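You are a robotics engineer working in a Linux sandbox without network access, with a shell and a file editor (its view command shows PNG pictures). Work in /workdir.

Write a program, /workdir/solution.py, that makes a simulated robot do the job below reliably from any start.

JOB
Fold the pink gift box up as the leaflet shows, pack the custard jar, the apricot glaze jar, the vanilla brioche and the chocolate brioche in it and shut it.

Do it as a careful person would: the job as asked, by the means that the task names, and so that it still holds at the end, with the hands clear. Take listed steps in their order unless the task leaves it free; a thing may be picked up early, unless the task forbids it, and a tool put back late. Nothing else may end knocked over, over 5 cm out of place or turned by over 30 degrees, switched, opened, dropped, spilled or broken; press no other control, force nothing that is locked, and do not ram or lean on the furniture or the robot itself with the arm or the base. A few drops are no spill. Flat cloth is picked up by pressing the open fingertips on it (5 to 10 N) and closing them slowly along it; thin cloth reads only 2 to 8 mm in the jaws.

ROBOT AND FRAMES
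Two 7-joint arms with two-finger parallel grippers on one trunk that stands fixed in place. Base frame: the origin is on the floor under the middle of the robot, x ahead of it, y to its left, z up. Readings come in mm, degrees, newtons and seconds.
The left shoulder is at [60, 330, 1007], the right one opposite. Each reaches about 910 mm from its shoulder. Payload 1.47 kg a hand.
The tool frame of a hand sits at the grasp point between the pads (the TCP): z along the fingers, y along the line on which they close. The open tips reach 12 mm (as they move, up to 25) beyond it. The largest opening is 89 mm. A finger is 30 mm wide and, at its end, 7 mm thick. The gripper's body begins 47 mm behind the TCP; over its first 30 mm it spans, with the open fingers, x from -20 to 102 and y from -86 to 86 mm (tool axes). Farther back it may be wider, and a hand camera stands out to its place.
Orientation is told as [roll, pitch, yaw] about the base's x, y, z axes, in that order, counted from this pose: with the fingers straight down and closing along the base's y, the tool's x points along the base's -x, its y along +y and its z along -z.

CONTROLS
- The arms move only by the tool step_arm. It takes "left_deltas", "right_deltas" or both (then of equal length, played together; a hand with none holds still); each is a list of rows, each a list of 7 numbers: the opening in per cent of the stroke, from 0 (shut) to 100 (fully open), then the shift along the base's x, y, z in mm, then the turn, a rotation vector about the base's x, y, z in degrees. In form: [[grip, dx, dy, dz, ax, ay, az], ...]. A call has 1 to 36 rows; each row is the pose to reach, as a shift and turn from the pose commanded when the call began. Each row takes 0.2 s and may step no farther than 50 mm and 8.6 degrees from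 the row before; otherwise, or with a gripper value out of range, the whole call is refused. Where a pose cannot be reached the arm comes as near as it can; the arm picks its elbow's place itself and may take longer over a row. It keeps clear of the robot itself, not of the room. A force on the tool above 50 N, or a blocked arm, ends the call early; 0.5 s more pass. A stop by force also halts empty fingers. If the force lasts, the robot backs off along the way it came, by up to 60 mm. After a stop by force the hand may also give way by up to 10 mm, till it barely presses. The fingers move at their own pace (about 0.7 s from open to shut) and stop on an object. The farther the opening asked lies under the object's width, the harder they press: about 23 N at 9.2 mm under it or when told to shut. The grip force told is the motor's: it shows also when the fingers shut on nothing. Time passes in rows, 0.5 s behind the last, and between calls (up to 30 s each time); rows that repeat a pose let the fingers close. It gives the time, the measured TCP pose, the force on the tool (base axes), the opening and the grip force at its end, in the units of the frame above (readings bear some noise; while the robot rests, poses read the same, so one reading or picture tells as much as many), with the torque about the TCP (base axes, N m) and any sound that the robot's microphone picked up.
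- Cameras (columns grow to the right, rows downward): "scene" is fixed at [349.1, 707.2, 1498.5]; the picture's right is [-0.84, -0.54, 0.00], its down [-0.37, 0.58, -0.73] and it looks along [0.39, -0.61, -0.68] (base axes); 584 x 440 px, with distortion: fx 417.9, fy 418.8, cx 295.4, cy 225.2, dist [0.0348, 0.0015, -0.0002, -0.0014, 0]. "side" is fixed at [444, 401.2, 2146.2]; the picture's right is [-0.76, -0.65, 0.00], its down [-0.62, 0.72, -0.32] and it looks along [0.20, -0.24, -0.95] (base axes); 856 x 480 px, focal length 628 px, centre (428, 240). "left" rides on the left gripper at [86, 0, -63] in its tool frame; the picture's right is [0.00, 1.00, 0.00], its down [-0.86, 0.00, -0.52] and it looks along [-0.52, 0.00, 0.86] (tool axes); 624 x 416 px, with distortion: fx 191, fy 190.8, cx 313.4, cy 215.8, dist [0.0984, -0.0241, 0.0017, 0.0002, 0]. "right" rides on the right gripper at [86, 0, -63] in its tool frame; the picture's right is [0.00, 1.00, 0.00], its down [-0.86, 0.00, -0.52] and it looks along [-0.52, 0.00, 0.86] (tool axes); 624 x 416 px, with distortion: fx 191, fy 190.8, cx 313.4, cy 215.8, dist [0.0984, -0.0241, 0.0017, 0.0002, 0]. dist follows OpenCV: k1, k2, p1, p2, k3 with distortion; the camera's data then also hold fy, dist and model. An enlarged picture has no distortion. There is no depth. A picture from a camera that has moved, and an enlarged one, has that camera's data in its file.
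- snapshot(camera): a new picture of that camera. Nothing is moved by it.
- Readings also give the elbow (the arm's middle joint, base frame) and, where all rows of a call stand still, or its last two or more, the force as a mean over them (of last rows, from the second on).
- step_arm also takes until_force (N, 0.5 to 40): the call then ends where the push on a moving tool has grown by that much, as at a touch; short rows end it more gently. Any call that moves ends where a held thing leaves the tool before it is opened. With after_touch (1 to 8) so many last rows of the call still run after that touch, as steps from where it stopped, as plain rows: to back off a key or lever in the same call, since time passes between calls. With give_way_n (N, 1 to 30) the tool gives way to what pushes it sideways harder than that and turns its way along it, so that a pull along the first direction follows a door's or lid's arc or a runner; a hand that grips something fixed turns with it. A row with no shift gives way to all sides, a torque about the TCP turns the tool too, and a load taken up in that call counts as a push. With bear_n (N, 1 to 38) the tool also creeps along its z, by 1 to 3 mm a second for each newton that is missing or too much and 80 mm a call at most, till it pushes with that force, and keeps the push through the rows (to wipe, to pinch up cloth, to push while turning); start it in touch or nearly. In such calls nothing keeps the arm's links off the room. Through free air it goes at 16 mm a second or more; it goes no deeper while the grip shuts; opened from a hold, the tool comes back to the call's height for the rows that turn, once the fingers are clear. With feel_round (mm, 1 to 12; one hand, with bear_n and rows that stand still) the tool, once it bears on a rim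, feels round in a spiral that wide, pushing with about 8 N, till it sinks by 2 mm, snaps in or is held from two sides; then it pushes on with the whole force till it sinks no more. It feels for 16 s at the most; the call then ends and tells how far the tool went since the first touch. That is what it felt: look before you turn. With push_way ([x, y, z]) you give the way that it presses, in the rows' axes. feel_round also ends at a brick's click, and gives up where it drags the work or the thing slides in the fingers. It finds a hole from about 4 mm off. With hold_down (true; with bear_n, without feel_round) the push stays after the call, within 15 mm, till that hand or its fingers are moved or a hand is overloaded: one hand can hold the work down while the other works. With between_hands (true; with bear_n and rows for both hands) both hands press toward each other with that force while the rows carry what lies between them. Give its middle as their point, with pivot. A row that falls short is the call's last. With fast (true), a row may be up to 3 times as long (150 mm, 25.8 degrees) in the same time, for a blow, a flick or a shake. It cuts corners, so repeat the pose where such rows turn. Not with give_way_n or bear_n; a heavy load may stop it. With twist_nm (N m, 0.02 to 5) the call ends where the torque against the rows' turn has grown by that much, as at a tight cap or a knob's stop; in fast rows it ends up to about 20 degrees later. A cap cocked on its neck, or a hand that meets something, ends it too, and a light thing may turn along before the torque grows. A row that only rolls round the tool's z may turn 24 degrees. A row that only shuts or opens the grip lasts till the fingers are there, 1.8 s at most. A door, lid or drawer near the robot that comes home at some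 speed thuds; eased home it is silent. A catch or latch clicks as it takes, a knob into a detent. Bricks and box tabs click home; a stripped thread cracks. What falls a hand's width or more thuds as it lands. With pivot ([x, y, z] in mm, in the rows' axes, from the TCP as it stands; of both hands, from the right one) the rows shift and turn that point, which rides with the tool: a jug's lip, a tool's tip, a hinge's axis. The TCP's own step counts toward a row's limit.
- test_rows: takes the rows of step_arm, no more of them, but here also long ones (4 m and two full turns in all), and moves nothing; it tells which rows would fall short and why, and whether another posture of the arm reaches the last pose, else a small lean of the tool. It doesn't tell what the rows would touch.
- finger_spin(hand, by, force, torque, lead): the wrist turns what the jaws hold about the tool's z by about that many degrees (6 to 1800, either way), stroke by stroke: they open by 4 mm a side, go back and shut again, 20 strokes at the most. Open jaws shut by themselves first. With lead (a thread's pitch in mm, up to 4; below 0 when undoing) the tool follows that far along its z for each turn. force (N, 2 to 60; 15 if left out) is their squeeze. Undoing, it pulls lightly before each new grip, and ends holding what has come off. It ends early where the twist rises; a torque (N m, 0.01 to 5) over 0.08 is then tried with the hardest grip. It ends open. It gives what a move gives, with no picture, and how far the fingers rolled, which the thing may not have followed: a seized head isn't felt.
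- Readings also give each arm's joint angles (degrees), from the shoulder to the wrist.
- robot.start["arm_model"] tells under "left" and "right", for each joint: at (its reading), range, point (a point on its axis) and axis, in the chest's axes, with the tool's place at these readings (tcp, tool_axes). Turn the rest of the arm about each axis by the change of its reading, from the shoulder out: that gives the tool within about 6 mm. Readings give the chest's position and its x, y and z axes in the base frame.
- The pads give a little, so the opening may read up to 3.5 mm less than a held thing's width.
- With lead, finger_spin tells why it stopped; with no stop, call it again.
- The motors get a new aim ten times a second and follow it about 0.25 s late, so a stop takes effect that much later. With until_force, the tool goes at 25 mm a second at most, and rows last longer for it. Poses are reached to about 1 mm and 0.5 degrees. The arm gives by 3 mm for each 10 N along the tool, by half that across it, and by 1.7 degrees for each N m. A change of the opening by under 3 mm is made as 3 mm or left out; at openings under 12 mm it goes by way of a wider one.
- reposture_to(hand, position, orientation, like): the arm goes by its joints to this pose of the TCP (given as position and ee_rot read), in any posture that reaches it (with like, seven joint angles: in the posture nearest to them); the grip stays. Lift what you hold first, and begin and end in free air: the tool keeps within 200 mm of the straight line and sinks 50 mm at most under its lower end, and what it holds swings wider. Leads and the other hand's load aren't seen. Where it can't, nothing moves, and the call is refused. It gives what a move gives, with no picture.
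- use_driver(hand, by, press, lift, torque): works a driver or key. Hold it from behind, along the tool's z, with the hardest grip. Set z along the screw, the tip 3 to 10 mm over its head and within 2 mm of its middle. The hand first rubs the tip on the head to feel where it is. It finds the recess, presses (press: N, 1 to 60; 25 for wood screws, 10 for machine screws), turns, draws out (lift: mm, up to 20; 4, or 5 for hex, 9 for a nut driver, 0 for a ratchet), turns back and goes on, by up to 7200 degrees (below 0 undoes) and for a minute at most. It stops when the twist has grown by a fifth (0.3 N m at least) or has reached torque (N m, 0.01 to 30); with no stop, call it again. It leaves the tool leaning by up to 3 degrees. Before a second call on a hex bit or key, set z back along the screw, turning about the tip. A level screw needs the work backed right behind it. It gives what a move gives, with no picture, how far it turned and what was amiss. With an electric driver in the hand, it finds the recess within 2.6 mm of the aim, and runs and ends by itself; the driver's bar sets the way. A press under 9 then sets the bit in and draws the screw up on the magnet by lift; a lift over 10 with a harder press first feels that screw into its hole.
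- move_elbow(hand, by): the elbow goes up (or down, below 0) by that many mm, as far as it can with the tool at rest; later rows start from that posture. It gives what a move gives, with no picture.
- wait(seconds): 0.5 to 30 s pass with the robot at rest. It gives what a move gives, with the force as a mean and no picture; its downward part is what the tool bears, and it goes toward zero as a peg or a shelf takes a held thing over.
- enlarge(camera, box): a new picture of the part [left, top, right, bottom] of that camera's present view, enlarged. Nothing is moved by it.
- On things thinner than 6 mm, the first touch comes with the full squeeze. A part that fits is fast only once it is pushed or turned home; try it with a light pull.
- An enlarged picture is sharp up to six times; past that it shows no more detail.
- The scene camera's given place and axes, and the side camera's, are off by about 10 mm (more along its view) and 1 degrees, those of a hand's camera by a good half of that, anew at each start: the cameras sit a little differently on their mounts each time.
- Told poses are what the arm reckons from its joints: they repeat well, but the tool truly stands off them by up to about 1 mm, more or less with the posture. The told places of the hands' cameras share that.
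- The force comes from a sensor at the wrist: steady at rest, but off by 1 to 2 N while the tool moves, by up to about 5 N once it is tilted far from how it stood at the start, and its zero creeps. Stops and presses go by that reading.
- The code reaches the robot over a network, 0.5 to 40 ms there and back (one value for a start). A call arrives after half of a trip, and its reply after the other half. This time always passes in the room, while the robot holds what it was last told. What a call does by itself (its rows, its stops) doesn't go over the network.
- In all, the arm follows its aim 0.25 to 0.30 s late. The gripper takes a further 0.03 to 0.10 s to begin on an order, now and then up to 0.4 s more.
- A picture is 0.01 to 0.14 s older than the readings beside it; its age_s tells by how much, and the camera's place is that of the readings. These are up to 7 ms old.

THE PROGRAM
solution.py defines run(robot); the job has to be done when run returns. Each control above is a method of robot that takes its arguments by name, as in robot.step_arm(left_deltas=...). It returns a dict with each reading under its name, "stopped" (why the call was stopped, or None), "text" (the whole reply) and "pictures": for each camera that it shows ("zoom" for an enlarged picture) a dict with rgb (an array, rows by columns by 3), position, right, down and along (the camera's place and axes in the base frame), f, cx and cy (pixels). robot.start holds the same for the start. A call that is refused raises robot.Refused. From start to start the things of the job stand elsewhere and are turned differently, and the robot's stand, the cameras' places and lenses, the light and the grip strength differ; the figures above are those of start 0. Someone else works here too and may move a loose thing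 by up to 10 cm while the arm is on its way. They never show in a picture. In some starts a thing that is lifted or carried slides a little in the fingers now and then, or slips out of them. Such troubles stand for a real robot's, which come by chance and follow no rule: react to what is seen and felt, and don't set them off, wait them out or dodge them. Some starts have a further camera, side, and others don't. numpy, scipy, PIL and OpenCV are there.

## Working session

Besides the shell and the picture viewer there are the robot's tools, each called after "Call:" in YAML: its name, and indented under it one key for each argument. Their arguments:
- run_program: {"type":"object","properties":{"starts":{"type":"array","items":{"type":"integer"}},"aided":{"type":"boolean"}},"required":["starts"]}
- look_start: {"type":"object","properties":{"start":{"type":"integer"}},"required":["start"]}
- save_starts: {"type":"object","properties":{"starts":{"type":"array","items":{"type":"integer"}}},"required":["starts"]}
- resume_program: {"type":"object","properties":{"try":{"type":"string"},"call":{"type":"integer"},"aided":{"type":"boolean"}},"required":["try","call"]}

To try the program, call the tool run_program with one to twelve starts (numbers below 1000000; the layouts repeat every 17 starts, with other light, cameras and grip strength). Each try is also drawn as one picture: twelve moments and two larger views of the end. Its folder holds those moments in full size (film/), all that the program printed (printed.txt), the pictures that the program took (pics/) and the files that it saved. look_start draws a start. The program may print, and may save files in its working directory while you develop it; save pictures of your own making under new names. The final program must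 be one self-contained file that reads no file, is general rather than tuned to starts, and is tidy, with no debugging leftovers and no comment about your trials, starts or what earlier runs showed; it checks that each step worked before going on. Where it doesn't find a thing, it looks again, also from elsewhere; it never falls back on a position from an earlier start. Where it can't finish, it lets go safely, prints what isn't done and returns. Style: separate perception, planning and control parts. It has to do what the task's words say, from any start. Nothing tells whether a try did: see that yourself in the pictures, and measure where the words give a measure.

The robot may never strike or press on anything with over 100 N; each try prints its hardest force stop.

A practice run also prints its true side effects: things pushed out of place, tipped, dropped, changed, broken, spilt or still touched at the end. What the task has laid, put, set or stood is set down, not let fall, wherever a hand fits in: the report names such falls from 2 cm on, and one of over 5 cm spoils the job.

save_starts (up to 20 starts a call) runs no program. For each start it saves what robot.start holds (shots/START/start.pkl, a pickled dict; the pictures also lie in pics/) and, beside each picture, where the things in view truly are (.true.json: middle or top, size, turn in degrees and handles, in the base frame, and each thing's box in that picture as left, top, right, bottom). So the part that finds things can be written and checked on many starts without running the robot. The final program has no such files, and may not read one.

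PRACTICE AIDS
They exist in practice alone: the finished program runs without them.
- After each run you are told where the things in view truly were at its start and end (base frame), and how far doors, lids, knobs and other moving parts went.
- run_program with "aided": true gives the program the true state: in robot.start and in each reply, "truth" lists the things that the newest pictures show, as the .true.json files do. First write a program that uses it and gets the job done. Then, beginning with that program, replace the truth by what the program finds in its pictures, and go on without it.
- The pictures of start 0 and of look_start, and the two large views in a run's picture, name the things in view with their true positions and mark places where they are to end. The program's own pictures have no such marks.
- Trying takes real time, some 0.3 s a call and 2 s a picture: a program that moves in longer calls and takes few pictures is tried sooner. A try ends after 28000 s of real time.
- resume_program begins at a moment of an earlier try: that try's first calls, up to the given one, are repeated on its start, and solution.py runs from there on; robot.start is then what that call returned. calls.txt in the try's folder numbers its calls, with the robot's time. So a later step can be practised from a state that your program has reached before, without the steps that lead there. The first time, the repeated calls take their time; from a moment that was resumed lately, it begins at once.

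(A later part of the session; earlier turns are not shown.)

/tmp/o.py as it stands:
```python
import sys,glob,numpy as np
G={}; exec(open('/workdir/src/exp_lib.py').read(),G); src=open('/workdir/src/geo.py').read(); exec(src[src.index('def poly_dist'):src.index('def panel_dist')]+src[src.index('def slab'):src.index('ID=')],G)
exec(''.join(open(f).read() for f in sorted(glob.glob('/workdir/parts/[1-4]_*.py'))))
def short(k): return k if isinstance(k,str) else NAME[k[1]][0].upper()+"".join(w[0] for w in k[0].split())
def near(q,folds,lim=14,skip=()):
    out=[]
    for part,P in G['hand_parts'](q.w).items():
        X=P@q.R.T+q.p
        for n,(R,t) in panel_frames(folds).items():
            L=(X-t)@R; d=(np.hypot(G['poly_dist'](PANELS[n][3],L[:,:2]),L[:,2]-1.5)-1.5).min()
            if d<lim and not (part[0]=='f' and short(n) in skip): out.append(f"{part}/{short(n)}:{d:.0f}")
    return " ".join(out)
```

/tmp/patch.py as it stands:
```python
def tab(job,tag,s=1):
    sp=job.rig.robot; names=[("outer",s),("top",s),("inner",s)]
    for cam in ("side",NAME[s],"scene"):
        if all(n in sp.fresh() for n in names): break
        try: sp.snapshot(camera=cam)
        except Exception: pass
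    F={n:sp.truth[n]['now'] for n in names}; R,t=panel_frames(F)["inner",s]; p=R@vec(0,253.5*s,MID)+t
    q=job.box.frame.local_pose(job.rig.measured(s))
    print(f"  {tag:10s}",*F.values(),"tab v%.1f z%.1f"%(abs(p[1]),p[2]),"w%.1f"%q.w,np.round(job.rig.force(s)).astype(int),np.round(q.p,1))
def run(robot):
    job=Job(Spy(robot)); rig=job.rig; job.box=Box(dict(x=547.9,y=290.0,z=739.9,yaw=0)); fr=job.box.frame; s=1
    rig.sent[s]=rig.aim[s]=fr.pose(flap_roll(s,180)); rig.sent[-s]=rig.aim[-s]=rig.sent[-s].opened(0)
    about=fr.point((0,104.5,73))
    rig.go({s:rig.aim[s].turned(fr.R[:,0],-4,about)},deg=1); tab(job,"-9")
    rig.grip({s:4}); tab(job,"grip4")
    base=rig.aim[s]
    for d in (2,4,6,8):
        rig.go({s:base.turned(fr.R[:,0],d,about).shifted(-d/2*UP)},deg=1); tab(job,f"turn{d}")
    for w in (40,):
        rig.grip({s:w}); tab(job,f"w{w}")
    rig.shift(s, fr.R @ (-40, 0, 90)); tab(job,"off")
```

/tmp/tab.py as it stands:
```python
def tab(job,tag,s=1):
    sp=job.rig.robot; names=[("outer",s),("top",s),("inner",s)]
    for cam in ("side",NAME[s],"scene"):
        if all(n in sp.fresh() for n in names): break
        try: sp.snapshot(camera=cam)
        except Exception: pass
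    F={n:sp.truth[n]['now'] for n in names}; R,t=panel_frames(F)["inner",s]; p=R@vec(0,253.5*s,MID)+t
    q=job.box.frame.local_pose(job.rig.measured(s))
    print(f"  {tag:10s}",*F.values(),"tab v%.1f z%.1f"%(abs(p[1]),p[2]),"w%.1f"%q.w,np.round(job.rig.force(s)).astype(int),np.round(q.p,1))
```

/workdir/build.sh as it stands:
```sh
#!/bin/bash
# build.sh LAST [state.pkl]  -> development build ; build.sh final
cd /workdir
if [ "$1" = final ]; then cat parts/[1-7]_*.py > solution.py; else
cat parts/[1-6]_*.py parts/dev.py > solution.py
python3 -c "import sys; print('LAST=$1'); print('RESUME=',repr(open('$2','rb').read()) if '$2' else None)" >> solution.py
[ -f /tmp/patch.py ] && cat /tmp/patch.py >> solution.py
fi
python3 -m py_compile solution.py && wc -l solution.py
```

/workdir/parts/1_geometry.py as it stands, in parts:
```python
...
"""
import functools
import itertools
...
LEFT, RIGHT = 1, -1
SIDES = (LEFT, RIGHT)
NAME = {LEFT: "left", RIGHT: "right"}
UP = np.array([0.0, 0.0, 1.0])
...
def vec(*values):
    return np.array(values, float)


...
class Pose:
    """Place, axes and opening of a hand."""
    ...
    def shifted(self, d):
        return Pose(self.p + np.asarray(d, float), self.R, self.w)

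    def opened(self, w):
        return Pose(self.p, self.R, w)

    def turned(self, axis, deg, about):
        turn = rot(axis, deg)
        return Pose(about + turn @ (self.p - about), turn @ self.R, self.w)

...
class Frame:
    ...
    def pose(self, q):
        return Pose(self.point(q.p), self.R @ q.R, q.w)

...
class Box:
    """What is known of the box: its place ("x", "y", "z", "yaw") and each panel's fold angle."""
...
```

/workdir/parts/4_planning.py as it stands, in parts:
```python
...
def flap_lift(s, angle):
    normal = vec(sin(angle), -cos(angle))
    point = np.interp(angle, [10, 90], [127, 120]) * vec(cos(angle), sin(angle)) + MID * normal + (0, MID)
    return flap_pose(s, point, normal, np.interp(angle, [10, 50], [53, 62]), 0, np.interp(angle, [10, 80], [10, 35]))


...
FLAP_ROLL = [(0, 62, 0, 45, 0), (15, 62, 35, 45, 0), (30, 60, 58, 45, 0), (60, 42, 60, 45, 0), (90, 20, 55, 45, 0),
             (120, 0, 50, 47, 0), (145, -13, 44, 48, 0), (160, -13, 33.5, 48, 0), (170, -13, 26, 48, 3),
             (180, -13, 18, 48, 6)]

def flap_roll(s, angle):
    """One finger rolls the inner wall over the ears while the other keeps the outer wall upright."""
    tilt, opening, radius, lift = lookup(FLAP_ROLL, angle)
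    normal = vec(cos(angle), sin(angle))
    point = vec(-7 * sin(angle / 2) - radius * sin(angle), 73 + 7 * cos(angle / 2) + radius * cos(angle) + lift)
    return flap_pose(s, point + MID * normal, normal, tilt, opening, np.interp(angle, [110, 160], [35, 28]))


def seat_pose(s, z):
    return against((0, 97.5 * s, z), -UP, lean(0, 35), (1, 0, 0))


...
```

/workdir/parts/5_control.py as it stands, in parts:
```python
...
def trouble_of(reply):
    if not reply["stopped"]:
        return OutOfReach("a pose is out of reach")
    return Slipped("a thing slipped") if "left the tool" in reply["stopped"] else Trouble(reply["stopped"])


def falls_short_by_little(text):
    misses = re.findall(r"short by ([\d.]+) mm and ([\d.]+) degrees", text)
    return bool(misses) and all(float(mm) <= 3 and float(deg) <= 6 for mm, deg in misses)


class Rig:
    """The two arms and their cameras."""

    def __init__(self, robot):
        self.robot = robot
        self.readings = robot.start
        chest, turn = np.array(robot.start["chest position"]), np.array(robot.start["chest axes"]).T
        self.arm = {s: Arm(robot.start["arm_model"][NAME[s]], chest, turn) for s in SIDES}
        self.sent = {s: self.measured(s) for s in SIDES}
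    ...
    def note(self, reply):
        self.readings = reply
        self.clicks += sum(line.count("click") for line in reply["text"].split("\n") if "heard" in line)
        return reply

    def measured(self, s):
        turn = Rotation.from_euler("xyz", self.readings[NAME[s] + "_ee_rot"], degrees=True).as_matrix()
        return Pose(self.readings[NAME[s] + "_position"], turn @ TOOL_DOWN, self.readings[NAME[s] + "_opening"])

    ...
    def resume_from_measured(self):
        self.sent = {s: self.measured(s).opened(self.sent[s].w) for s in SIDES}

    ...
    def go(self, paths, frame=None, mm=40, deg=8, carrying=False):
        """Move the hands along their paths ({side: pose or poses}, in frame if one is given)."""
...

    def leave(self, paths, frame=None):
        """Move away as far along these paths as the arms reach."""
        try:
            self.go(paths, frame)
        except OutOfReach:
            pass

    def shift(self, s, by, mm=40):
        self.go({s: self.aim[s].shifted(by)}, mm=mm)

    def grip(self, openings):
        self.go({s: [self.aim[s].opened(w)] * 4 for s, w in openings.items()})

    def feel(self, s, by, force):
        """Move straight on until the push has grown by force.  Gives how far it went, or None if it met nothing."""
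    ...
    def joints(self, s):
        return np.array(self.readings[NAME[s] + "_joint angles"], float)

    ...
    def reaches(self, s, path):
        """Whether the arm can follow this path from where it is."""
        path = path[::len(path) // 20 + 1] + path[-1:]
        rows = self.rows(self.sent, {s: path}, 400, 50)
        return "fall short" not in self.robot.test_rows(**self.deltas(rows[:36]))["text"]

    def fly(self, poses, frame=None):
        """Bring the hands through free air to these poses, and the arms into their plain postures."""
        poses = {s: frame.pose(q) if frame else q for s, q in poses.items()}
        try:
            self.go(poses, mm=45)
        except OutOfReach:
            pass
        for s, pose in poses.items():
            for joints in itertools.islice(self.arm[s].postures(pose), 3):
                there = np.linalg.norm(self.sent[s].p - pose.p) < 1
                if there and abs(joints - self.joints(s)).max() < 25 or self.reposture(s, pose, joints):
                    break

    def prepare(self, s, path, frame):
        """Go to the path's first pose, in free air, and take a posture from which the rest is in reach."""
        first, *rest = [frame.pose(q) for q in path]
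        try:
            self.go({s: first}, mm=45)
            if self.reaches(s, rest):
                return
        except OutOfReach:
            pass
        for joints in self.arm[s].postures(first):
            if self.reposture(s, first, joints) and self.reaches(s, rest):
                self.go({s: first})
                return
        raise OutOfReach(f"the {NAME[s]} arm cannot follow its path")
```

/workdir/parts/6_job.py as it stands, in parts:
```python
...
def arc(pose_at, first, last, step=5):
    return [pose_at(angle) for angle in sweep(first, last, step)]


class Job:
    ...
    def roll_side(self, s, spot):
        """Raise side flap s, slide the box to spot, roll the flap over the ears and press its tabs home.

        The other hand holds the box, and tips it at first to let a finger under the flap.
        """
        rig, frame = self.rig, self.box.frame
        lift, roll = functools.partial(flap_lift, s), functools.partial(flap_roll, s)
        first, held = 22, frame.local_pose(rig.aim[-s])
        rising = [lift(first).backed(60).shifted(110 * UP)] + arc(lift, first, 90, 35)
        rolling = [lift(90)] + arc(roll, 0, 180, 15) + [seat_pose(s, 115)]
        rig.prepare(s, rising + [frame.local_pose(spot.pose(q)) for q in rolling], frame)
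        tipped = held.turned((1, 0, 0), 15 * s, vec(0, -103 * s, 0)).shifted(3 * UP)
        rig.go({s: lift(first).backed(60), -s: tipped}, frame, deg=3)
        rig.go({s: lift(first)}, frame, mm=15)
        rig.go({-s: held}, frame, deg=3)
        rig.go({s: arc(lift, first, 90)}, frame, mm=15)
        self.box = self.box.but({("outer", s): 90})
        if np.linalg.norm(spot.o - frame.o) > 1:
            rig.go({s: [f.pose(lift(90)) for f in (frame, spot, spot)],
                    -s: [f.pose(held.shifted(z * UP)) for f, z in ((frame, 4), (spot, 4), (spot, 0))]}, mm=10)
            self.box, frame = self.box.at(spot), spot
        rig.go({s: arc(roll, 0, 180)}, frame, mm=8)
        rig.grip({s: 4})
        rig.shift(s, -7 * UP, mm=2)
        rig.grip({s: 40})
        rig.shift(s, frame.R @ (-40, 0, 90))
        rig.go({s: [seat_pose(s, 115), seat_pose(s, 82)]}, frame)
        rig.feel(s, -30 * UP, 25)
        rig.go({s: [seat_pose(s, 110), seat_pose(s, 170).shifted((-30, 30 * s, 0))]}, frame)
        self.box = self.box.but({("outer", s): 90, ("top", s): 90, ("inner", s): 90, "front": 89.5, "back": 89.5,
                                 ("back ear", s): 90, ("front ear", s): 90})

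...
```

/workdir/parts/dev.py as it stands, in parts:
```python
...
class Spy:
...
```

Call:
resume_program:
  try: "067_start13"
  call: 193
  aided: true

```text
start 13: the program crashed; ended at 475 s after 8 calls; force stops 0; side effects: giftbox right front ear is still touched; giftbox right back ear is still touched; picture: runs/070_start13/film.png
truly, at the start (base frame, mm): pink gift box middle [526.0, 304.0, 741.0], turned -103.0 degrees; custard jar middle [689.0, -92.0, 774.0], turned 33.0 degrees; pink gift box inside top [530.0, 303.0, 743.0], turned -103.0 degrees; apricot glaze jar middle [565.0, -65.0, 774.0], turned 33.0 degrees; vanilla brioche middle [613.0, -141.0, 774.0], turned -147.0 degrees; chocolate brioche middle [640.0, -16.0, 774.0], turned -147.0 degrees; pink gift box front wall middle [429.0, 326.0, 741.0], turned to 0.0 degrees (shut 90.0, open 0.0); pink gift box right front ear middle [402.0, 200.0, 741.0], turned to -0.0 degrees (shut 90.0, open 0.0); pink gift box right outer wall middle [495.0, 168.0, 741.0], turned to 0.0 degrees (shut 90.0, open 0.0); small serving board middle [627.0, -79.0, 746.0], turned 33.0 degrees; pink gift box left front ear middle [459.0, 451.0, 741.0], turned to -0.0 degrees (shut 90.0, open 0.0); pink gift box right wall top middle [487.0, 130.0, 741.0], turned to 0.0 degrees (shut 90.0, open 0.0); pink gift box right inner wall middle [478.0, 93.0, 741.0], turned to 0.0 degrees (shut 90.0, open 0.0); pink gift box left outer wall middle [557.0, 439.0, 741.0], turned to 0.0 degrees (shut 90.0, open 0.0); pink gift box back wall middle [623.0, 282.0, 741.0], turned to -0.0 degrees (shut 90.0, open 0.0); pink gift box right back ear middle [593.0, 157.0, 741.0], turned to 0.0 degrees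 (shut 90.0, open 0.0)
truly, at the end (base frame, mm): pink gift box middle [549.0, 290.0, 742.0], turned -90.0 degrees; custard jar middle [689.0, -92.0, 774.0], turned 33.0 degrees; pink gift box inside top [553.0, 290.0, 743.0], turned -90.0 degrees; apricot glaze jar middle [565.0, -65.0, 774.0], turned 33.0 degrees; vanilla brioche middle [613.0, -141.0, 774.0], turned -147.0 degrees; chocolate brioche middle [640.0, -16.0, 774.0], turned -147.0 degrees; pink gift box left wall top middle [550.0, 391.0, 813.0], turned to 80.3 degrees (shut 90.0, open 0.0); pink gift box left front ear middle [514.0, 391.0, 776.0], turned to 89.6 degrees (shut 90.0, open 0.0); pink gift box left inner wall middle [550.0, 387.0, 779.0], turned to 99.0 degrees (shut 90.0, open 0.0); pink gift box left outer wall middle [550.0, 394.0, 777.0], turned to 89.7 degrees (shut 90.0, open 0.0); pink gift box right front ear middle [513.0, 191.0, 776.0], turned to 90.0 degrees (shut 90.0, open 0.0); pink gift box right back ear middle [584.0, 190.0, 776.0], turned to 90.0 degrees (shut 90.0, open 0.0); pink gift box left back ear middle [585.0, 390.0, 776.0], turned to 89.6 degrees (shut 90.0, open 0.0); pink gift box right outer wall middle [548.0, 151.0, 742.0], turned to 0.5 degrees (shut 90.0, open 0.0); pink gift box right wall top middle [548.0, 112.0, 742.0], turned to 0.7 degrees (shut 90.0, open 0.0); pink gift box right lid wing middle [614.0, 171.0, 876.0], turned to 0.0 degrees (shut 90.0, open 0.0)
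truly, parts that move: pink gift box front wall turns from 90 (shut) to 0 (open) degrees: 0 at the start, 0 to 89.2 on the way, 89.2 at the end; pink gift box right front ear turns from 90 (shut) to 0 (open) degrees: -0 at the start, -0 to 90.6 on the way, 90 at the end; pink gift box right outer wall turns from 90 (shut) to 0 (open) degrees: 0 at the start, 0 to 0.6 on the way, 0.5 at the end; pink gift box left front ear turns from 90 (shut) to 0 (open) degrees: -0 at the start, -0 to 89.6 on the way, 89.6 at the end; pink gift box right wall top turns from 90 (shut) to 0 (open) degrees: 0 at the start, 0 to 0.7 on the way, 0.7 at the end; pink gift box right inner wall turns from 90 (shut) to 0 (open) degrees: 0 at the start, 0 to 0 on the way, 0 at the end; pink gift box left outer wall turns from 90 (shut) to 0 (open) degrees: 0 at the start, 0 to 90.4 on the way, 89.7 at the end; pink gift box back wall turns from 90 (shut) to 0 (open) degrees: -0 at the start, -0 to -0 on the way, -0 at the end
  -9         90.3 81.1 85.8 tab v79.8 z3.8 w23.9 [-2 -1 14] [-17.2  93.9  62.2]
  grip4      90.3 71.4 108.7 tab v96.5 z3.2 w14.0 [-2  3 14] [-17.8  97.7  62.4]
  turn2      90.3 74.8 105.4 tab v96.5 z2.8 w15.3 [-3  2 16] [-17.7  97.4  62.2]
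  turn4      90.4 78.7 101.6 tab v96.5 z2.3 w16.8 [-3  2 16] [-17.6  96.8  62. ]
   #6 step heard: click, click
  turn6      90.4 79.8 100.5 tab v96.5 z2.2 w17.6 [-5  0 18] [-17.5  96.5  61.7]
  turn8      90.3 80.2 100.1 tab v96.5 z2.2 w18.8 [-5 -2 21] [-17.5  96.5  61.1]
   #8 step left hand out of reach, approached as far as the arm can: row 1 (row 1: the arm can't take that pose from this posture; short by 0.0 mm and 3.0 degrees)
   #9 step stopped in row 2 (left hand): the arm was blocked (arm near the other arm); 
Traceback (most recent call last):
  File "solution.py", line 1853, in run
    rig.grip({s:w}); tab(job,f"w{w}")
    ~~~~~~~~^^^^^^^
  File "solution.py", line 1202, in grip
    self.go({s: [self.aim[s].opened(w)] * 4 for s, w in openings.items()})
    ~~~~~~~^^^^^^^^^^^^^^^^^^^^^^^^^^^^^^^^^^^^^^^^^^^^^^^^^^^^^^^^^^^^^^^
  File "solution.py", line 1166, in go
    raise trouble_of(reply)
<run_path>.Trouble: stopped in row 2 (left hand): the arm was blocked (arm near the other arm); the commanded pose is now the measured one
```

```bash
cd /workdir; python3 - <<'E'
p='parts/4_planning.py'; s=open(p).read()
s=s.replace('''(145, -13, 44, 48, 0), (160, -13, 33.5, 48, 0), (170, -13, 26, 48, 3),
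             (180, -13, 18, 48, 6)]''','''(145, -6, 39, 48, 0), (160, -6, 28.5, 48, 0), (170, -6, 21, 48, 3),
             (180, -6, 13, 48, 6)]''')
s=s.replace('''def seat_pose(''','''def flap_rock(s, angle):
    """The jaws, shut on the rolled wall, rocked inward so that the inner finger draws the tabs down."""
    return flap_roll(s, 180).opened(4).turned((s, 0, 0), angle, vec(0, 104.5 * s, 73)).shifted(-angle / 2 * UP)


def seat_pose(''')
open(p,'w').write(s)
E
cat /tmp/tab.py - > /tmp/patch.py <<'E'
def run(robot):
    job=Job(Spy(robot)); rig=job.rig; job.box=Box(dict(x=547.9,y=290.0,z=739.9,yaw=0)); fr=job.box.frame; s=1
    rig.sent[s]=rig.aim[s]=fr.pose(flap_lift(s,90)); rig.sent[-s]=rig.aim[-s]=rig.sent[-s].opened(0)
    roll=functools.partial(flap_roll,s)
    for a,b in ((0,120),(120,145),(145,160),(160,180)):
        rig.go({s: arc(roll,a,b)}, fr, mm=8); tab(job,f"roll{b}")
    rig.grip({s:4}); tab(job,"grip4")
    for d in (2,4,6):
        rig.go({s:flap_rock(s,d)},fr,deg=1); tab(job,f"turn{d}")
    rig.grip({s:30}); tab(job,"w30")
    rig.go({s:[flap_roll(s,180).opened(30).shifted(d) for d in ((-10,0,30),(-30,10,75))]},fr); tab(job,"off")
    rig.go({s: [seat_pose(s, 100), seat_pose(s, 82)]}, fr)
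    print(rig.feel(s, -30 * UP, 25)); tab(job,"seat")
    rig.go({s: [seat_pose(s, 110)]}, fr); tab(job,"off")
E
./build.sh 6
```

```text
1861 solution.py
```

Call:
resume_program:
  try: "067_start13"
  call: 191
  aided: true

```text
start 13: the program ran to its end; ended at 480 s after 14 calls; force stops 0; side effects: giftbox right front ear is still touched; giftbox right back ear is still touched; picture: runs/071_start13/film.png
truly, at the start (base frame, mm): pink gift box middle [526.0, 304.0, 741.0], turned -103.0 degrees; custard jar middle [689.0, -92.0, 774.0], turned 33.0 degrees; pink gift box inside top [530.0, 303.0, 743.0], turned -103.0 degrees; apricot glaze jar middle [565.0, -65.0, 774.0], turned 33.0 degrees; vanilla brioche middle [613.0, -141.0, 774.0], turned -147.0 degrees; chocolate brioche middle [640.0, -16.0, 774.0], turned -147.0 degrees; pink gift box front wall middle [429.0, 326.0, 741.0], turned to 0.0 degrees (shut 90.0, open 0.0); pink gift box right front ear middle [402.0, 200.0, 741.0], turned to -0.0 degrees (shut 90.0, open 0.0); pink gift box right outer wall middle [495.0, 168.0, 741.0], turned to 0.0 degrees (shut 90.0, open 0.0); small serving board middle [627.0, -79.0, 746.0], turned 33.0 degrees; pink gift box left front ear middle [459.0, 451.0, 741.0], turned to -0.0 degrees (shut 90.0, open 0.0); pink gift box right wall top middle [487.0, 130.0, 741.0], turned to 0.0 degrees (shut 90.0, open 0.0); pink gift box right inner wall middle [478.0, 93.0, 741.0], turned to 0.0 degrees (shut 90.0, open 0.0); pink gift box left outer wall middle [557.0, 439.0, 741.0], turned to 0.0 degrees (shut 90.0, open 0.0); pink gift box back wall middle [623.0, 282.0, 741.0], turned to -0.0 degrees (shut 90.0, open 0.0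); pink gift box right back ear middle [593.0, 157.0, 741.0], turned to 0.0 degrees (shut 90.0, open 0.0)
truly, at the end (base frame, mm): pink gift box middle [551.0, 291.0, 742.0], turned -90.0 degrees; custard jar middle [689.0, -92.0, 774.0], turned 33.0 degrees; pink gift box inside top [555.0, 291.0, 743.0], turned -90.0 degrees; apricot glaze jar middle [565.0, -65.0, 774.0], turned 33.0 degrees; vanilla brioche middle [613.0, -141.0, 774.0], turned -147.0 degrees; chocolate brioche middle [640.0, -16.0, 774.0], turned -147.0 degrees; pink gift box right front ear middle [515.0, 191.0, 776.0], turned to 89.9 degrees (shut 90.0, open 0.0); pink gift box right back ear middle [586.0, 191.0, 776.0], turned to 89.9 degrees (shut 90.0, open 0.0); pink gift box left wall top middle [551.0, 391.0, 812.0], turned to 94.1 degrees (shut 90.0, open 0.0); pink gift box right outer wall middle [550.0, 152.0, 742.0], turned to 0.6 degrees (shut 90.0, open 0.0); pink gift box left lid wing middle [619.0, 409.0, 875.0], turned to -5.1 degrees (shut 90.0, open 0.0); pink gift box right wall top middle [550.0, 113.0, 742.0], turned to 0.7 degrees (shut 90.0, open 0.0); pink gift box left outer wall middle [551.0, 395.0, 777.0], turned to 89.6 degrees (shut 90.0, open 0.0); pink gift box left inner wall middle [551.0, 388.0, 777.0], turned to 85.3 degrees (shut 90.0, open 0.0); pink gift box left front ear middle [516.0, 392.0, 776.0], turned to 89.6 degrees (shut 90.0, open 0.0); pink gift box right lid wing middle [615.0, 172.0, 876.0], turned to 0.0 degrees (shut 90.0, open 0.0)
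truly, parts that move: pink gift box front wall turns from 90 (shut) to 0 (open) degrees: 0 at the start, 0 to 92.1 on the way, 89.1 at the end; pink gift box right front ear turns from 90 (shut) to 0 (open) degrees: -0 at the start, -0 to 90.5 on the way, 89.9 at the end; pink gift box right outer wall turns from 90 (shut) to 0 (open) degrees: 0 at the start, 0 to 13.6 on the way, 0.6 at the end; pink gift box left front ear turns from 90 (shut) to 0 (open) degrees: -0 at the start, -0 to 90 on the way, 89.6 at the end; pink gift box right wall top turns from 90 (shut) to 0 (open) degrees: 0 at the start, 0 to 0.7 on the way, 0.7 at the end; pink gift box right inner wall turns from 90 (shut) to 0 (open) degrees: 0 at the start, 0 to 0.1 on the way, 0.1 at the end; pink gift box left outer wall turns from 90 (shut) to 0 (open) degrees: 0 at the start, 0 to 90.4 on the way, 89.6 at the end; pink gift box back wall turns from 90 (shut) to 0 (open) degrees: -0 at the start, -0 to 89.5 on the way, 89.5 at the end
  roll120    89.9 99.2 16.1 tab v31.1 z41.2 w50.0 [0 0 3] [-17.6  82.   80.5]
  roll145    90.1 99.4 42.2 tab v51.3 z15.3 w40.0 [1 2 4] [-17.8  85.3  66.3]
  roll160    90.3 99.5 59.6 tab v70.4 z4.4 w30.0 [0 2 3] [-17.2  90.4  57.1]
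  roll180    90.3 85.7 79.2 tab v77.3 z3.9 w24.4 [-3 -4 16] [-17.5  92.8  57.2]
  grip4      90.4 80.6 86.5 tab v80.0 z3.8 w22.4 [-2 -2 15] [-17.3  93.8  57.4]
  turn2      90.4 80.0 87.5 tab v80.5 z3.8 w23.2 [-2 -3 15] [-17.2  93.7  57.1]
  turn4      90.3 70.8 109.2 tab v96.4 z3.3 w15.3 [-1  0 13] [-17.   98.4  56.9]
  turn6      90.3 76.6 103.6 tab v96.4 z2.6 w16.8 [-2 -2 16] [-16.9  98.2  56.4]
   #10 step left hand out of reach, approached as far as the arm can: row 1 (row 1: the arm can't take that pose from this posture; short by 0.0 mm and 3.0 degrees)
  w30        89.7 80.2 99.1 tab v95.2 z2.2 w30.0 [1 0 0] [-14.3 102.   42.7]
   #12 step heard: click, click
  off        89.7 80.2 99.1 tab v95.2 z2.2 w30.0 [ 0  0 -1] [-44.2 109.7 121.6]
6.7363468777283515
  seat       89.6 94.1 85.3 tab v95.3 z0.6 w0.0 [-1  0  4] [  0.6  98.8 102.1]
  off        89.6 94.1 85.3 tab v95.3 z0.6 w0.0 [1 0 0] [-1.000e-01  9.930e+01  1.356e+02]
```

```bash
cd /workdir; cat > /tmp/a.py <<'E'
exec(open('/tmp/o.py').read())
B={"back":89.5,"front":89.5,("front ear",1):90,("back ear",1):90}
for a in (145,160,170,180):
    q=flap_roll(1,a); print(a,np.round(q.p,1),q.w)
def F(t,i): return {**B,("outer",1):90.3,("top",1):t,("inner",1):i}
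q=flap_roll(1,180)
for p,w,f in [((-17.8,85.3,66.3),40,F(99.4,42)),((-17.2,90.4,57.1),30,F(99.5,59.6)),((-17.5,92.8,57.2),24.4,F(85.7,79.2)),((-17.3,93.8,57.4),22.4,F(80.6,86.5)),((-14.3,102,42.7),30,F(80,99))]:
    print(p,near(Pose(p,q.R,w),f,9))
E
python3 /tmp/a.py; grep -n "def hand_parts" -A32 src/geo.py | cut -c1-200
```

```text
145 [-17.1  84.3  64.7] 39.0
160 [-16.7  89.2  56.4] 28.5
170 [-16.8  93.3  54.5] 21.0
180 [-16.8  98.2  53.1] 13.0
(-17.8, 85.3, 66.3) f+/Li:-1 f-/Lfe:4 f-/Lbe:5 f-/Lo:1 f-/Lt:1 f-/Li:8 link/Lo:7 link/Lt:7
(-17.2, 90.4, 57.1) f+/Li:-1 f-/Lfe:3 f-/Lbe:5 f-/Lo:-0 f-/Lt:-0 f-/Li:7 link/Lfe:9 link/Lo:5 link/Lt:5
(-17.5, 92.8, 57.2) f+/Li:-1 f-/Lfe:2 f-/Lbe:4 f-/Lo:-1 f-/Lt:-1 f-/Li:6 link/Lfe:8 link/Lo:5 link/Lt:5
(-17.3, 93.8, 57.4) f+/Li:-1 f-/Lfe:2 f-/Lbe:4 f-/Lo:-1 f-/Lt:-1 f-/Li:6 link/Lfe:8 link/Lo:5 link/Lt:5
(-14.3, 102, 42.7) f+/bottom:9 f+/Lfe:8 f+/Li:3 body/front:7 body/Lfe:4 body/Lo:2 body/Lt:-1 body/Li:1 cam/lid:8 cam/Lw:8
41:def hand_parts(w):
42-    w=round(w)
43-    if w in _cache: return _cache[w]
44-    T=tip_len(w); h=w/2; f=[]; k=[]
45-    for s in (1,-1):
46-        F=np.vstack([slab([-15.5,h,T-38],[15.5,h+6,T],3),slab([-8,h+6,T-40],[8,h+11,T-5],3)]); f.append(F*[1,s,1])
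47-        def bar(a,b,r,x): return np.vstack([slab([-x,p[0]-r,p[1]-r],[x,p[0]+r,p[1]+r],6) for p in np.linspace(a,b,7)])
48-        K=np.vstack([bar((h+11,T-46),(h+26,T-61),5,13),bar((h+11,T-46),(20,-76),5,14),bar((h+26,T-61),(max(h+36,50),-72-(89-w)*0.15),5,8)]); k.append(K*[1,s,1])
49-    an=np.radians(np.arange(0,360,9)); 
50-    def body(z):
51-        t=(-47-z)/103; a=20+19*t; b=52-10*max(0,t-0.6)/0.4; e=0.5+0.5*t
52-        return np.column_stack([a*np.sign(np.cos(an))*abs(np.cos(an))**e,b*np.sign(np.sin(an))*abs(np.sin(an))**e,np.full(len(an),z)])
53-    B=np.vstack([ring(-47,-150,body),slab([-18,-48,-48],[18,48,-47]),ring(-150,-290,lambda z:np.column_stack([44*np.cos(an),44*np.sin(an),np.full(len(an),z)]),10),slab([-54,-17,-112],[-28,17,-74])]
54-    C=np.vstack([slab([72,-15,-88],[108,15,-54])]+[slab(p-6,p+6,12) for p in np.linspace(np.array([85.,0,-78]),np.array([30.,0,-115]),8)])
55-    _cache[w]={'f+':f[0],'f-':f[1],'link':np.vstack(k),'body':B,'cam':C}; return _cache[w]
56-ID=(np.array([0,0,0.0]),np.eye(3))
57-def clear(q,a,lim=12):
58-    "q: pose in box frame (built with fr=ID). lists near pairs"
59-    out=[]
60-    for part,P in hand_parts(q.w).items():
61-        X=P@q.R.T+q.p
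62-        for n,d in panel_dist(a,X).items():
63-            if d.min()<lim: out.append(f"{part}/{n}:{d.min():.0f}")
64-        if X[:,2].min()<lim-3 and part[0]!='f': out.append(f"{part}/table:{X[:,2].min():.0f}")
65-    return " ".join(out)
66-def cloud(q): return np.vstack(list(hand_parts(q.w).values()))@q.R.T+q.p
67-def hands_gap(a,b): return cKDTree(cloud(a)).query(cloud(b))[0].min()
68-AM=pickle.load(open('/workdir/shots/0/start.pkl','rb'))['arm_model']
69-def fk(h,q):
70-    m=AM[h]; R=np.eye(3); t=np.zeros(3); pts=[]; ax=[]
71-    for i in range(7):
72-        p=np.array(m['point'][i])+[0,0,1007]; pts.append(R@p+t); ax.append(R@unit(m['axis'][i]))
73-        Q=rot(m['axis'][i],q[i]-m['at'][i]); t=R@(p-Q@p)+t; R=R@Q
```

```bash
cd /workdir; python3 - <<'E'
p='parts/4_planning.py'; s=open(p).read()
s=s.replace('''(145, -6, 39, 48, 0), (160, -6, 28.5, 48, 0), (170, -6, 21, 48, 3),
             (180, -6, 13, 48, 6)]''','''(145, -12, 43, 49, 0), (160, -12, 32.5, 51, 0), (170, -12, 25, 51, 3),
             (180, -12, 17, 51, 6)]''')
s=s.replace('''    """The jaws, shut on the rolled wall, rocked inward so that the inner finger draws the tabs down."""''','''    """The jaws shut on the rolled wall.  Rocked outward they lift its tabs over the bottom, inward into the slots."""''')
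s=s.replace("flap_roll(s, 180).opened(4)","flap_roll(s, 180).opened(0)")
open(p,'w').write(s)
p='parts/5_control.py'; s=open(p).read()
old=s[s.index('            done = re.search(r"row (\\d+)", stopped'):s.index('    def leave(')]
new='''            done = re.search(r"row (\\d+)", stopped or reply["text"])
            done, hitches = min(int(done.group(1)) if done else count, count), hitches + 1
            self.sent.update(rows[done - 1])
            if stopped:
                self.resume_from_measured()
                goes_on = "left the tool" in stopped and not carrying
            elif self.fell_short_by_little(reply["text"]):
                goes_on = True
                if done == len(rows):
                    return self.aim.update(rows[-1])
            else:
                goes_on, done = hitches < 4 and self.raise_elbows(reply["text"]), done - 1
            if not goes_on or hitches > 8:
                self.aim = dict(self.sent)
                raise trouble_of(reply)
            rest = rows[min(done, len(rows) - 1):]
            rows = self.rows(self.sent, {s: [row.get(s, self.aim[s]) for row in rest] for s in SIDES}, mm + 1, deg + 0.5)

    def fell_short_by_little(self, text):
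        """Note where the hands that fell short have stayed, and tell whether that is near enough."""
        little = True
        for s in SIDES:
            miss = re.search(NAME[s] + r" hand out of reach.*?short by ([\\d.]+) mm and ([\\d.]+) deg", text)
            if miss:
                mm, deg = map(float, miss.groups())
                self.sent[s] = Pose((self.sent[s] if mm < 2 else self.measured(s)).p, self.measured(s).R, self.sent[s].w)
                little &= mm <= 3 and deg <= 6
        return little

    def raise_elbows(self, text):
        """Raise the elbow of each arm that fell short, and tell whether one has moved."""
        before = np.r_[self.joints(LEFT), self.joints(RIGHT)]
        for s in SIDES:
            if NAME[s] + " hand out of reach" in text:
                with contextlib.suppress(self.robot.Refused):
                    self.note(self.robot.move_elbow(hand=NAME[s], by=250))
        return abs(np.r_[self.joints(LEFT), self.joints(RIGHT)] - before).max() > 3

'''
s=s.replace(old,new)
a=s.index("def falls_short_by_little"); s=s[:a]+s[s.index("class Rig:"):]
a=s.index("    def leave("); s=s[:a]+s[s.index("    def shift(self"):]
s=s.replace('''        try:
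            self.go(poses, mm=45)
        except OutOfReach:
            pass
''','''        with contextlib.suppress(OutOfReach):
            self.go(poses, mm=45)
''').replace('''        try:
            self.go({s: first}, mm=45)
            if self.reaches(s, rest):
                return
        except OutOfReach:
            pass
''','''        with contextlib.suppress(OutOfReach):
            self.go({s: first}, mm=45)
            if self.reaches(s, rest):
                return
''')
open(p,'w').write(s)
p='parts/1_geometry.py'; s=open(p).read(); s=s.replace("import functools","import contextlib\nimport functools"); open(p,'w').write(s)
E
cat /tmp/tab.py - > /tmp/patch.py <<'E'
def run(robot):
    job=Job(Spy(robot)); rig=job.rig; job.box=Box(dict(x=547.9,y=290.0,z=739.9,yaw=0)); fr=job.box.frame; s=1
    rig.sent[s]=rig.aim[s]=fr.pose(flap_lift(s,90)); rig.sent[-s]=rig.aim[-s]=rig.sent[-s].opened(0)
    roll=functools.partial(flap_roll,s)
    rig.go({s: arc(roll,0,180)}, fr, mm=8); tab(job,f"roll")
    for d in (-2,-4,-6,-4,-2,0,2):
        rig.go({s:[flap_rock(s,d)]*2},fr,deg=1); tab(job,f"turn{d}")
    rig.grip({s:30}); tab(job,"w30"); print(rig.readings["text"])
    rig.go({s:[flap_roll(s,180).opened(30).shifted(d) for d in ((-10,0,30),(-30,10,75))]},fr); tab(job,"off")
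E
./build.sh 6
```

```text
1847 solution.py
```

Call:
resume_program:
  try: "067_start13"
  call: 191
  aided: true

```text
start 13: the program ran to its end; ended at 478 s after 12 calls; force stops 0; side effects: giftbox right front ear is still touched; giftbox right back ear is still touched; picture: runs/072_start13/film.png
truly, at the start (base frame, mm): pink gift box middle [526.0, 304.0, 741.0], turned -103.0 degrees; custard jar middle [689.0, -92.0, 774.0], turned 33.0 degrees; pink gift box inside top [530.0, 303.0, 743.0], turned -103.0 degrees; apricot glaze jar middle [565.0, -65.0, 774.0], turned 33.0 degrees; vanilla brioche middle [613.0, -141.0, 774.0], turned -147.0 degrees; chocolate brioche middle [640.0, -16.0, 774.0], turned -147.0 degrees; pink gift box front wall middle [429.0, 326.0, 741.0], turned to 0.0 degrees (shut 90.0, open 0.0); pink gift box right front ear middle [402.0, 200.0, 741.0], turned to -0.0 degrees (shut 90.0, open 0.0); pink gift box right outer wall middle [495.0, 168.0, 741.0], turned to 0.0 degrees (shut 90.0, open 0.0); small serving board middle [627.0, -79.0, 746.0], turned 33.0 degrees; pink gift box left front ear middle [459.0, 451.0, 741.0], turned to -0.0 degrees (shut 90.0, open 0.0); pink gift box right wall top middle [487.0, 130.0, 741.0], turned to 0.0 degrees (shut 90.0, open 0.0); pink gift box right inner wall middle [478.0, 93.0, 741.0], turned to 0.0 degrees (shut 90.0, open 0.0); pink gift box left outer wall middle [557.0, 439.0, 741.0], turned to 0.0 degrees (shut 90.0, open 0.0); pink gift box back wall middle [623.0, 282.0, 741.0], turned to -0.0 degrees (shut 90.0, open 0.0); pink gift box right back ear middle [593.0, 157.0, 741.0], turned to 0.0 degrees (shut 90.0, open 0.0)
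truly, at the end (base frame, mm): pink gift box middle [550.0, 291.0, 741.0], turned -91.0 degrees; custard jar middle [689.0, -92.0, 774.0], turned 33.0 degrees; pink gift box inside top [554.0, 291.0, 743.0], turned -91.0 degrees; apricot glaze jar middle [565.0, -65.0, 774.0], turned 33.0 degrees; vanilla brioche middle [613.0, -141.0, 774.0], turned -147.0 degrees; chocolate brioche middle [640.0, -16.0, 774.0], turned -147.0 degrees; pink gift box right front ear middle [514.0, 191.0, 776.0], turned to 90.0 degrees (shut 90.0, open 0.0); pink gift box right back ear middle [585.0, 190.0, 776.0], turned to 90.1 degrees (shut 90.0, open 0.0); pink gift box right outer wall middle [549.0, 152.0, 742.0], turned to 0.6 degrees (shut 90.0, open 0.0); pink gift box left wall top middle [551.0, 391.0, 813.0], turned to 79.9 degrees (shut 90.0, open 0.0); pink gift box left front ear middle [515.0, 391.0, 776.0], turned to 89.6 degrees (shut 90.0, open 0.0); pink gift box right wall top middle [548.0, 113.0, 742.0], turned to 0.7 degrees (shut 90.0, open 0.0); pink gift box left inner wall middle [551.0, 387.0, 779.0], turned to 99.5 degrees (shut 90.0, open 0.0); pink gift box left outer wall middle [551.0, 394.0, 777.0], turned to 89.7 degrees (shut 90.0, open 0.0); pink gift box right lid wing middle [614.0, 171.0, 876.0], turned to 0.0 degrees (shut 90.0, open 0.0); pink gift box left lid wing middle [619.0, 409.0, 875.0], turned to -5.1 degrees (shut 90.0, open 0.0)
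truly, parts that move: pink gift box front wall turns from 90 (shut) to 0 (open) degrees: 0 at the start, 0 to 89.1 on the way, 89.1 at the end; pink gift box right front ear turns from 90 (shut) to 0 (open) degrees: -0 at the start, -0 to 90.8 on the way, 90 at the end; pink gift box right outer wall turns from 90 (shut) to 0 (open) degrees: 0 at the start, 0 to 0.7 on the way, 0.6 at the end; pink gift box left front ear turns from 90 (shut) to 0 (open) degrees: -0 at the start, -0 to 90 on the way, 89.6 at the end; pink gift box right wall top turns from 90 (shut) to 0 (open) degrees: 0 at the start, 0 to 0.7 on the way, 0.7 at the end; pink gift box right inner wall turns from 90 (shut) to 0 (open) degrees: 0 at the start, 0 to 0 on the way, 0 at the end; pink gift box left outer wall turns from 90 (shut) to 0 (open) degrees: 0 at the start, 0 to 90.4 on the way, 89.7 at the end; pink gift box back wall turns from 90 (shut) to 0 (open) degrees: -0 at the start, -0 to -0 on the way, -0 at the end
  roll       90.3 84.6 80.7 tab v77.7 z3.9 w27.2 [-3 -3 17] [-17.1  92.4  60.9]
  turn-2     90.4 73.4 106.7 tab v96.4 z3.0 w15.3 [ 0  3 16] [-17.4  97.1  60.9]
  turn-4     90.4 73.5 106.6 tab v96.4 z2.9 w13.6 [ 0  5 13] [-17.4  97.4  60.7]
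  turn-6     90.4 73.6 106.5 tab v96.4 z2.9 w12.7 [ 0  6 11] [-17.4  97.6  60.5]
  turn-4     90.4 75.8 104.4 tab v96.5 z2.7 w13.6 [-1  4 12] [-17.5  97.3  60.4]
  turn-2     90.4 79.3 101.0 tab v96.5 z2.3 w14.8 [-2  2 13] [-17.3  97.2  60. ]
   #9 step heard: click, click
  turn0      90.4 79.6 100.7 tab v96.5 z2.2 w16.0 [-2  0 14] [-17.3  97.   59.8]
  turn2      90.4 79.8 100.5 tab v96.5 z2.2 w17.6 [-3  0 16] [-16.9  97.   59.6]
   #11 step left hand out of reach, approached as far as the arm can: row 1 (row 1: the arm can't take that pose from this posture; short by 0.0 mm and 3.0 degrees)
  w30        89.7 79.9 99.5 tab v95.4 z2.3 w30.4 [1 0 0] [-16.8  98.5  51.2]
time: 476.3
left_position: [531.1, 388.5, 791.1]
left_ee_rot: [-15.9, 27.3, 172.9]
left_wrist_force: [0.6, 0.3, -0.1]
left_mean force: [0.31, 0.73, -0.4]
left_ft_torque: [-0.06, 0.06, -0.01]
left_opening: 30.4
left_gripper_force: 0.0
left_joint angles: [35.4, 24.5, -30.3, 126.0, 140.2, -8.2, -134.8]
left_elbow: [208.0, 257.1, 1255.0]
right_position: [544.0, 190.9, 796.9]
right_ee_rot: [0.1, 48.3, 180.0]
right_wrist_force: [-1.4, 0.3, 5.6]
right_mean force: [-1.25, 0.65, 5.05]
right_ft_torque: [-0.11, 0.07, -0.17]
right_opening: 2.8
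right_gripper_force: 23.5
right_joint angles: [77.6, 52.3, -31.6, 89.0, -44.7, 24.8, 100.8]
right_elbow: [142.8, -83.0, 1150.9]
left joints allow a turn about the tool's z of: [10.0, -350.0]
right joints allow a turn about the tool's z of: [140.0, -280.0]
chest position: [-0.3, 0.2, 1006.8]
chest axes: [[1.0, 0.0, 0.0001], [0.0, 1.0, 0.0], [-0.0001, 0.0, 1.0]]
  off        89.7 79.9 99.5 tab v95.4 z2.3 w30.4 [0 0 0] [-46.5 107.8 127.2]
```

```bash
cd /workdir; rm /tmp/patch.py; python3 - <<'E'
p='parts/6_job.py'; s=open(p).read()
old=s[s.index("        rig.grip({s: 4})\n"):s.index("        rig.feel(s, -30 * UP, 25)")]
new='''        clicks = rig.clicks
        for inward in (1, 1, 2, 3):
            if rig.clicks == clicks:
                rig.go({s: [rock(-2)] * 3 + arc(rock, -2, -7, 1) + arc(rock, -7, inward, 1) + [rock(inward)]}, frame)
        rig.grip({s: 30})
        rig.go({s: [roll(180).opened(30).shifted(d) for d in ((-10, 0, 30), (-30, 10 * s, 75))]}, frame)
        rig.go({s: [seat_pose(s, 100), seat_pose(s, 82)]}, frame)
'''
s=s.replace(old,new)
s=s.replace("lift, roll = functools.partial(flap_lift, s), functools.partial(flap_roll, s)","lift, roll, rock = (functools.partial(pose_at, s) for pose_at in (flap_lift, flap_roll, flap_rock))")
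s=s.replace("[seat_pose(s, 115)]","[seat_pose(s, 100)]")
open(p,'w').write(s)
E
./build.sh 14
```

```text
1831 solution.py
```

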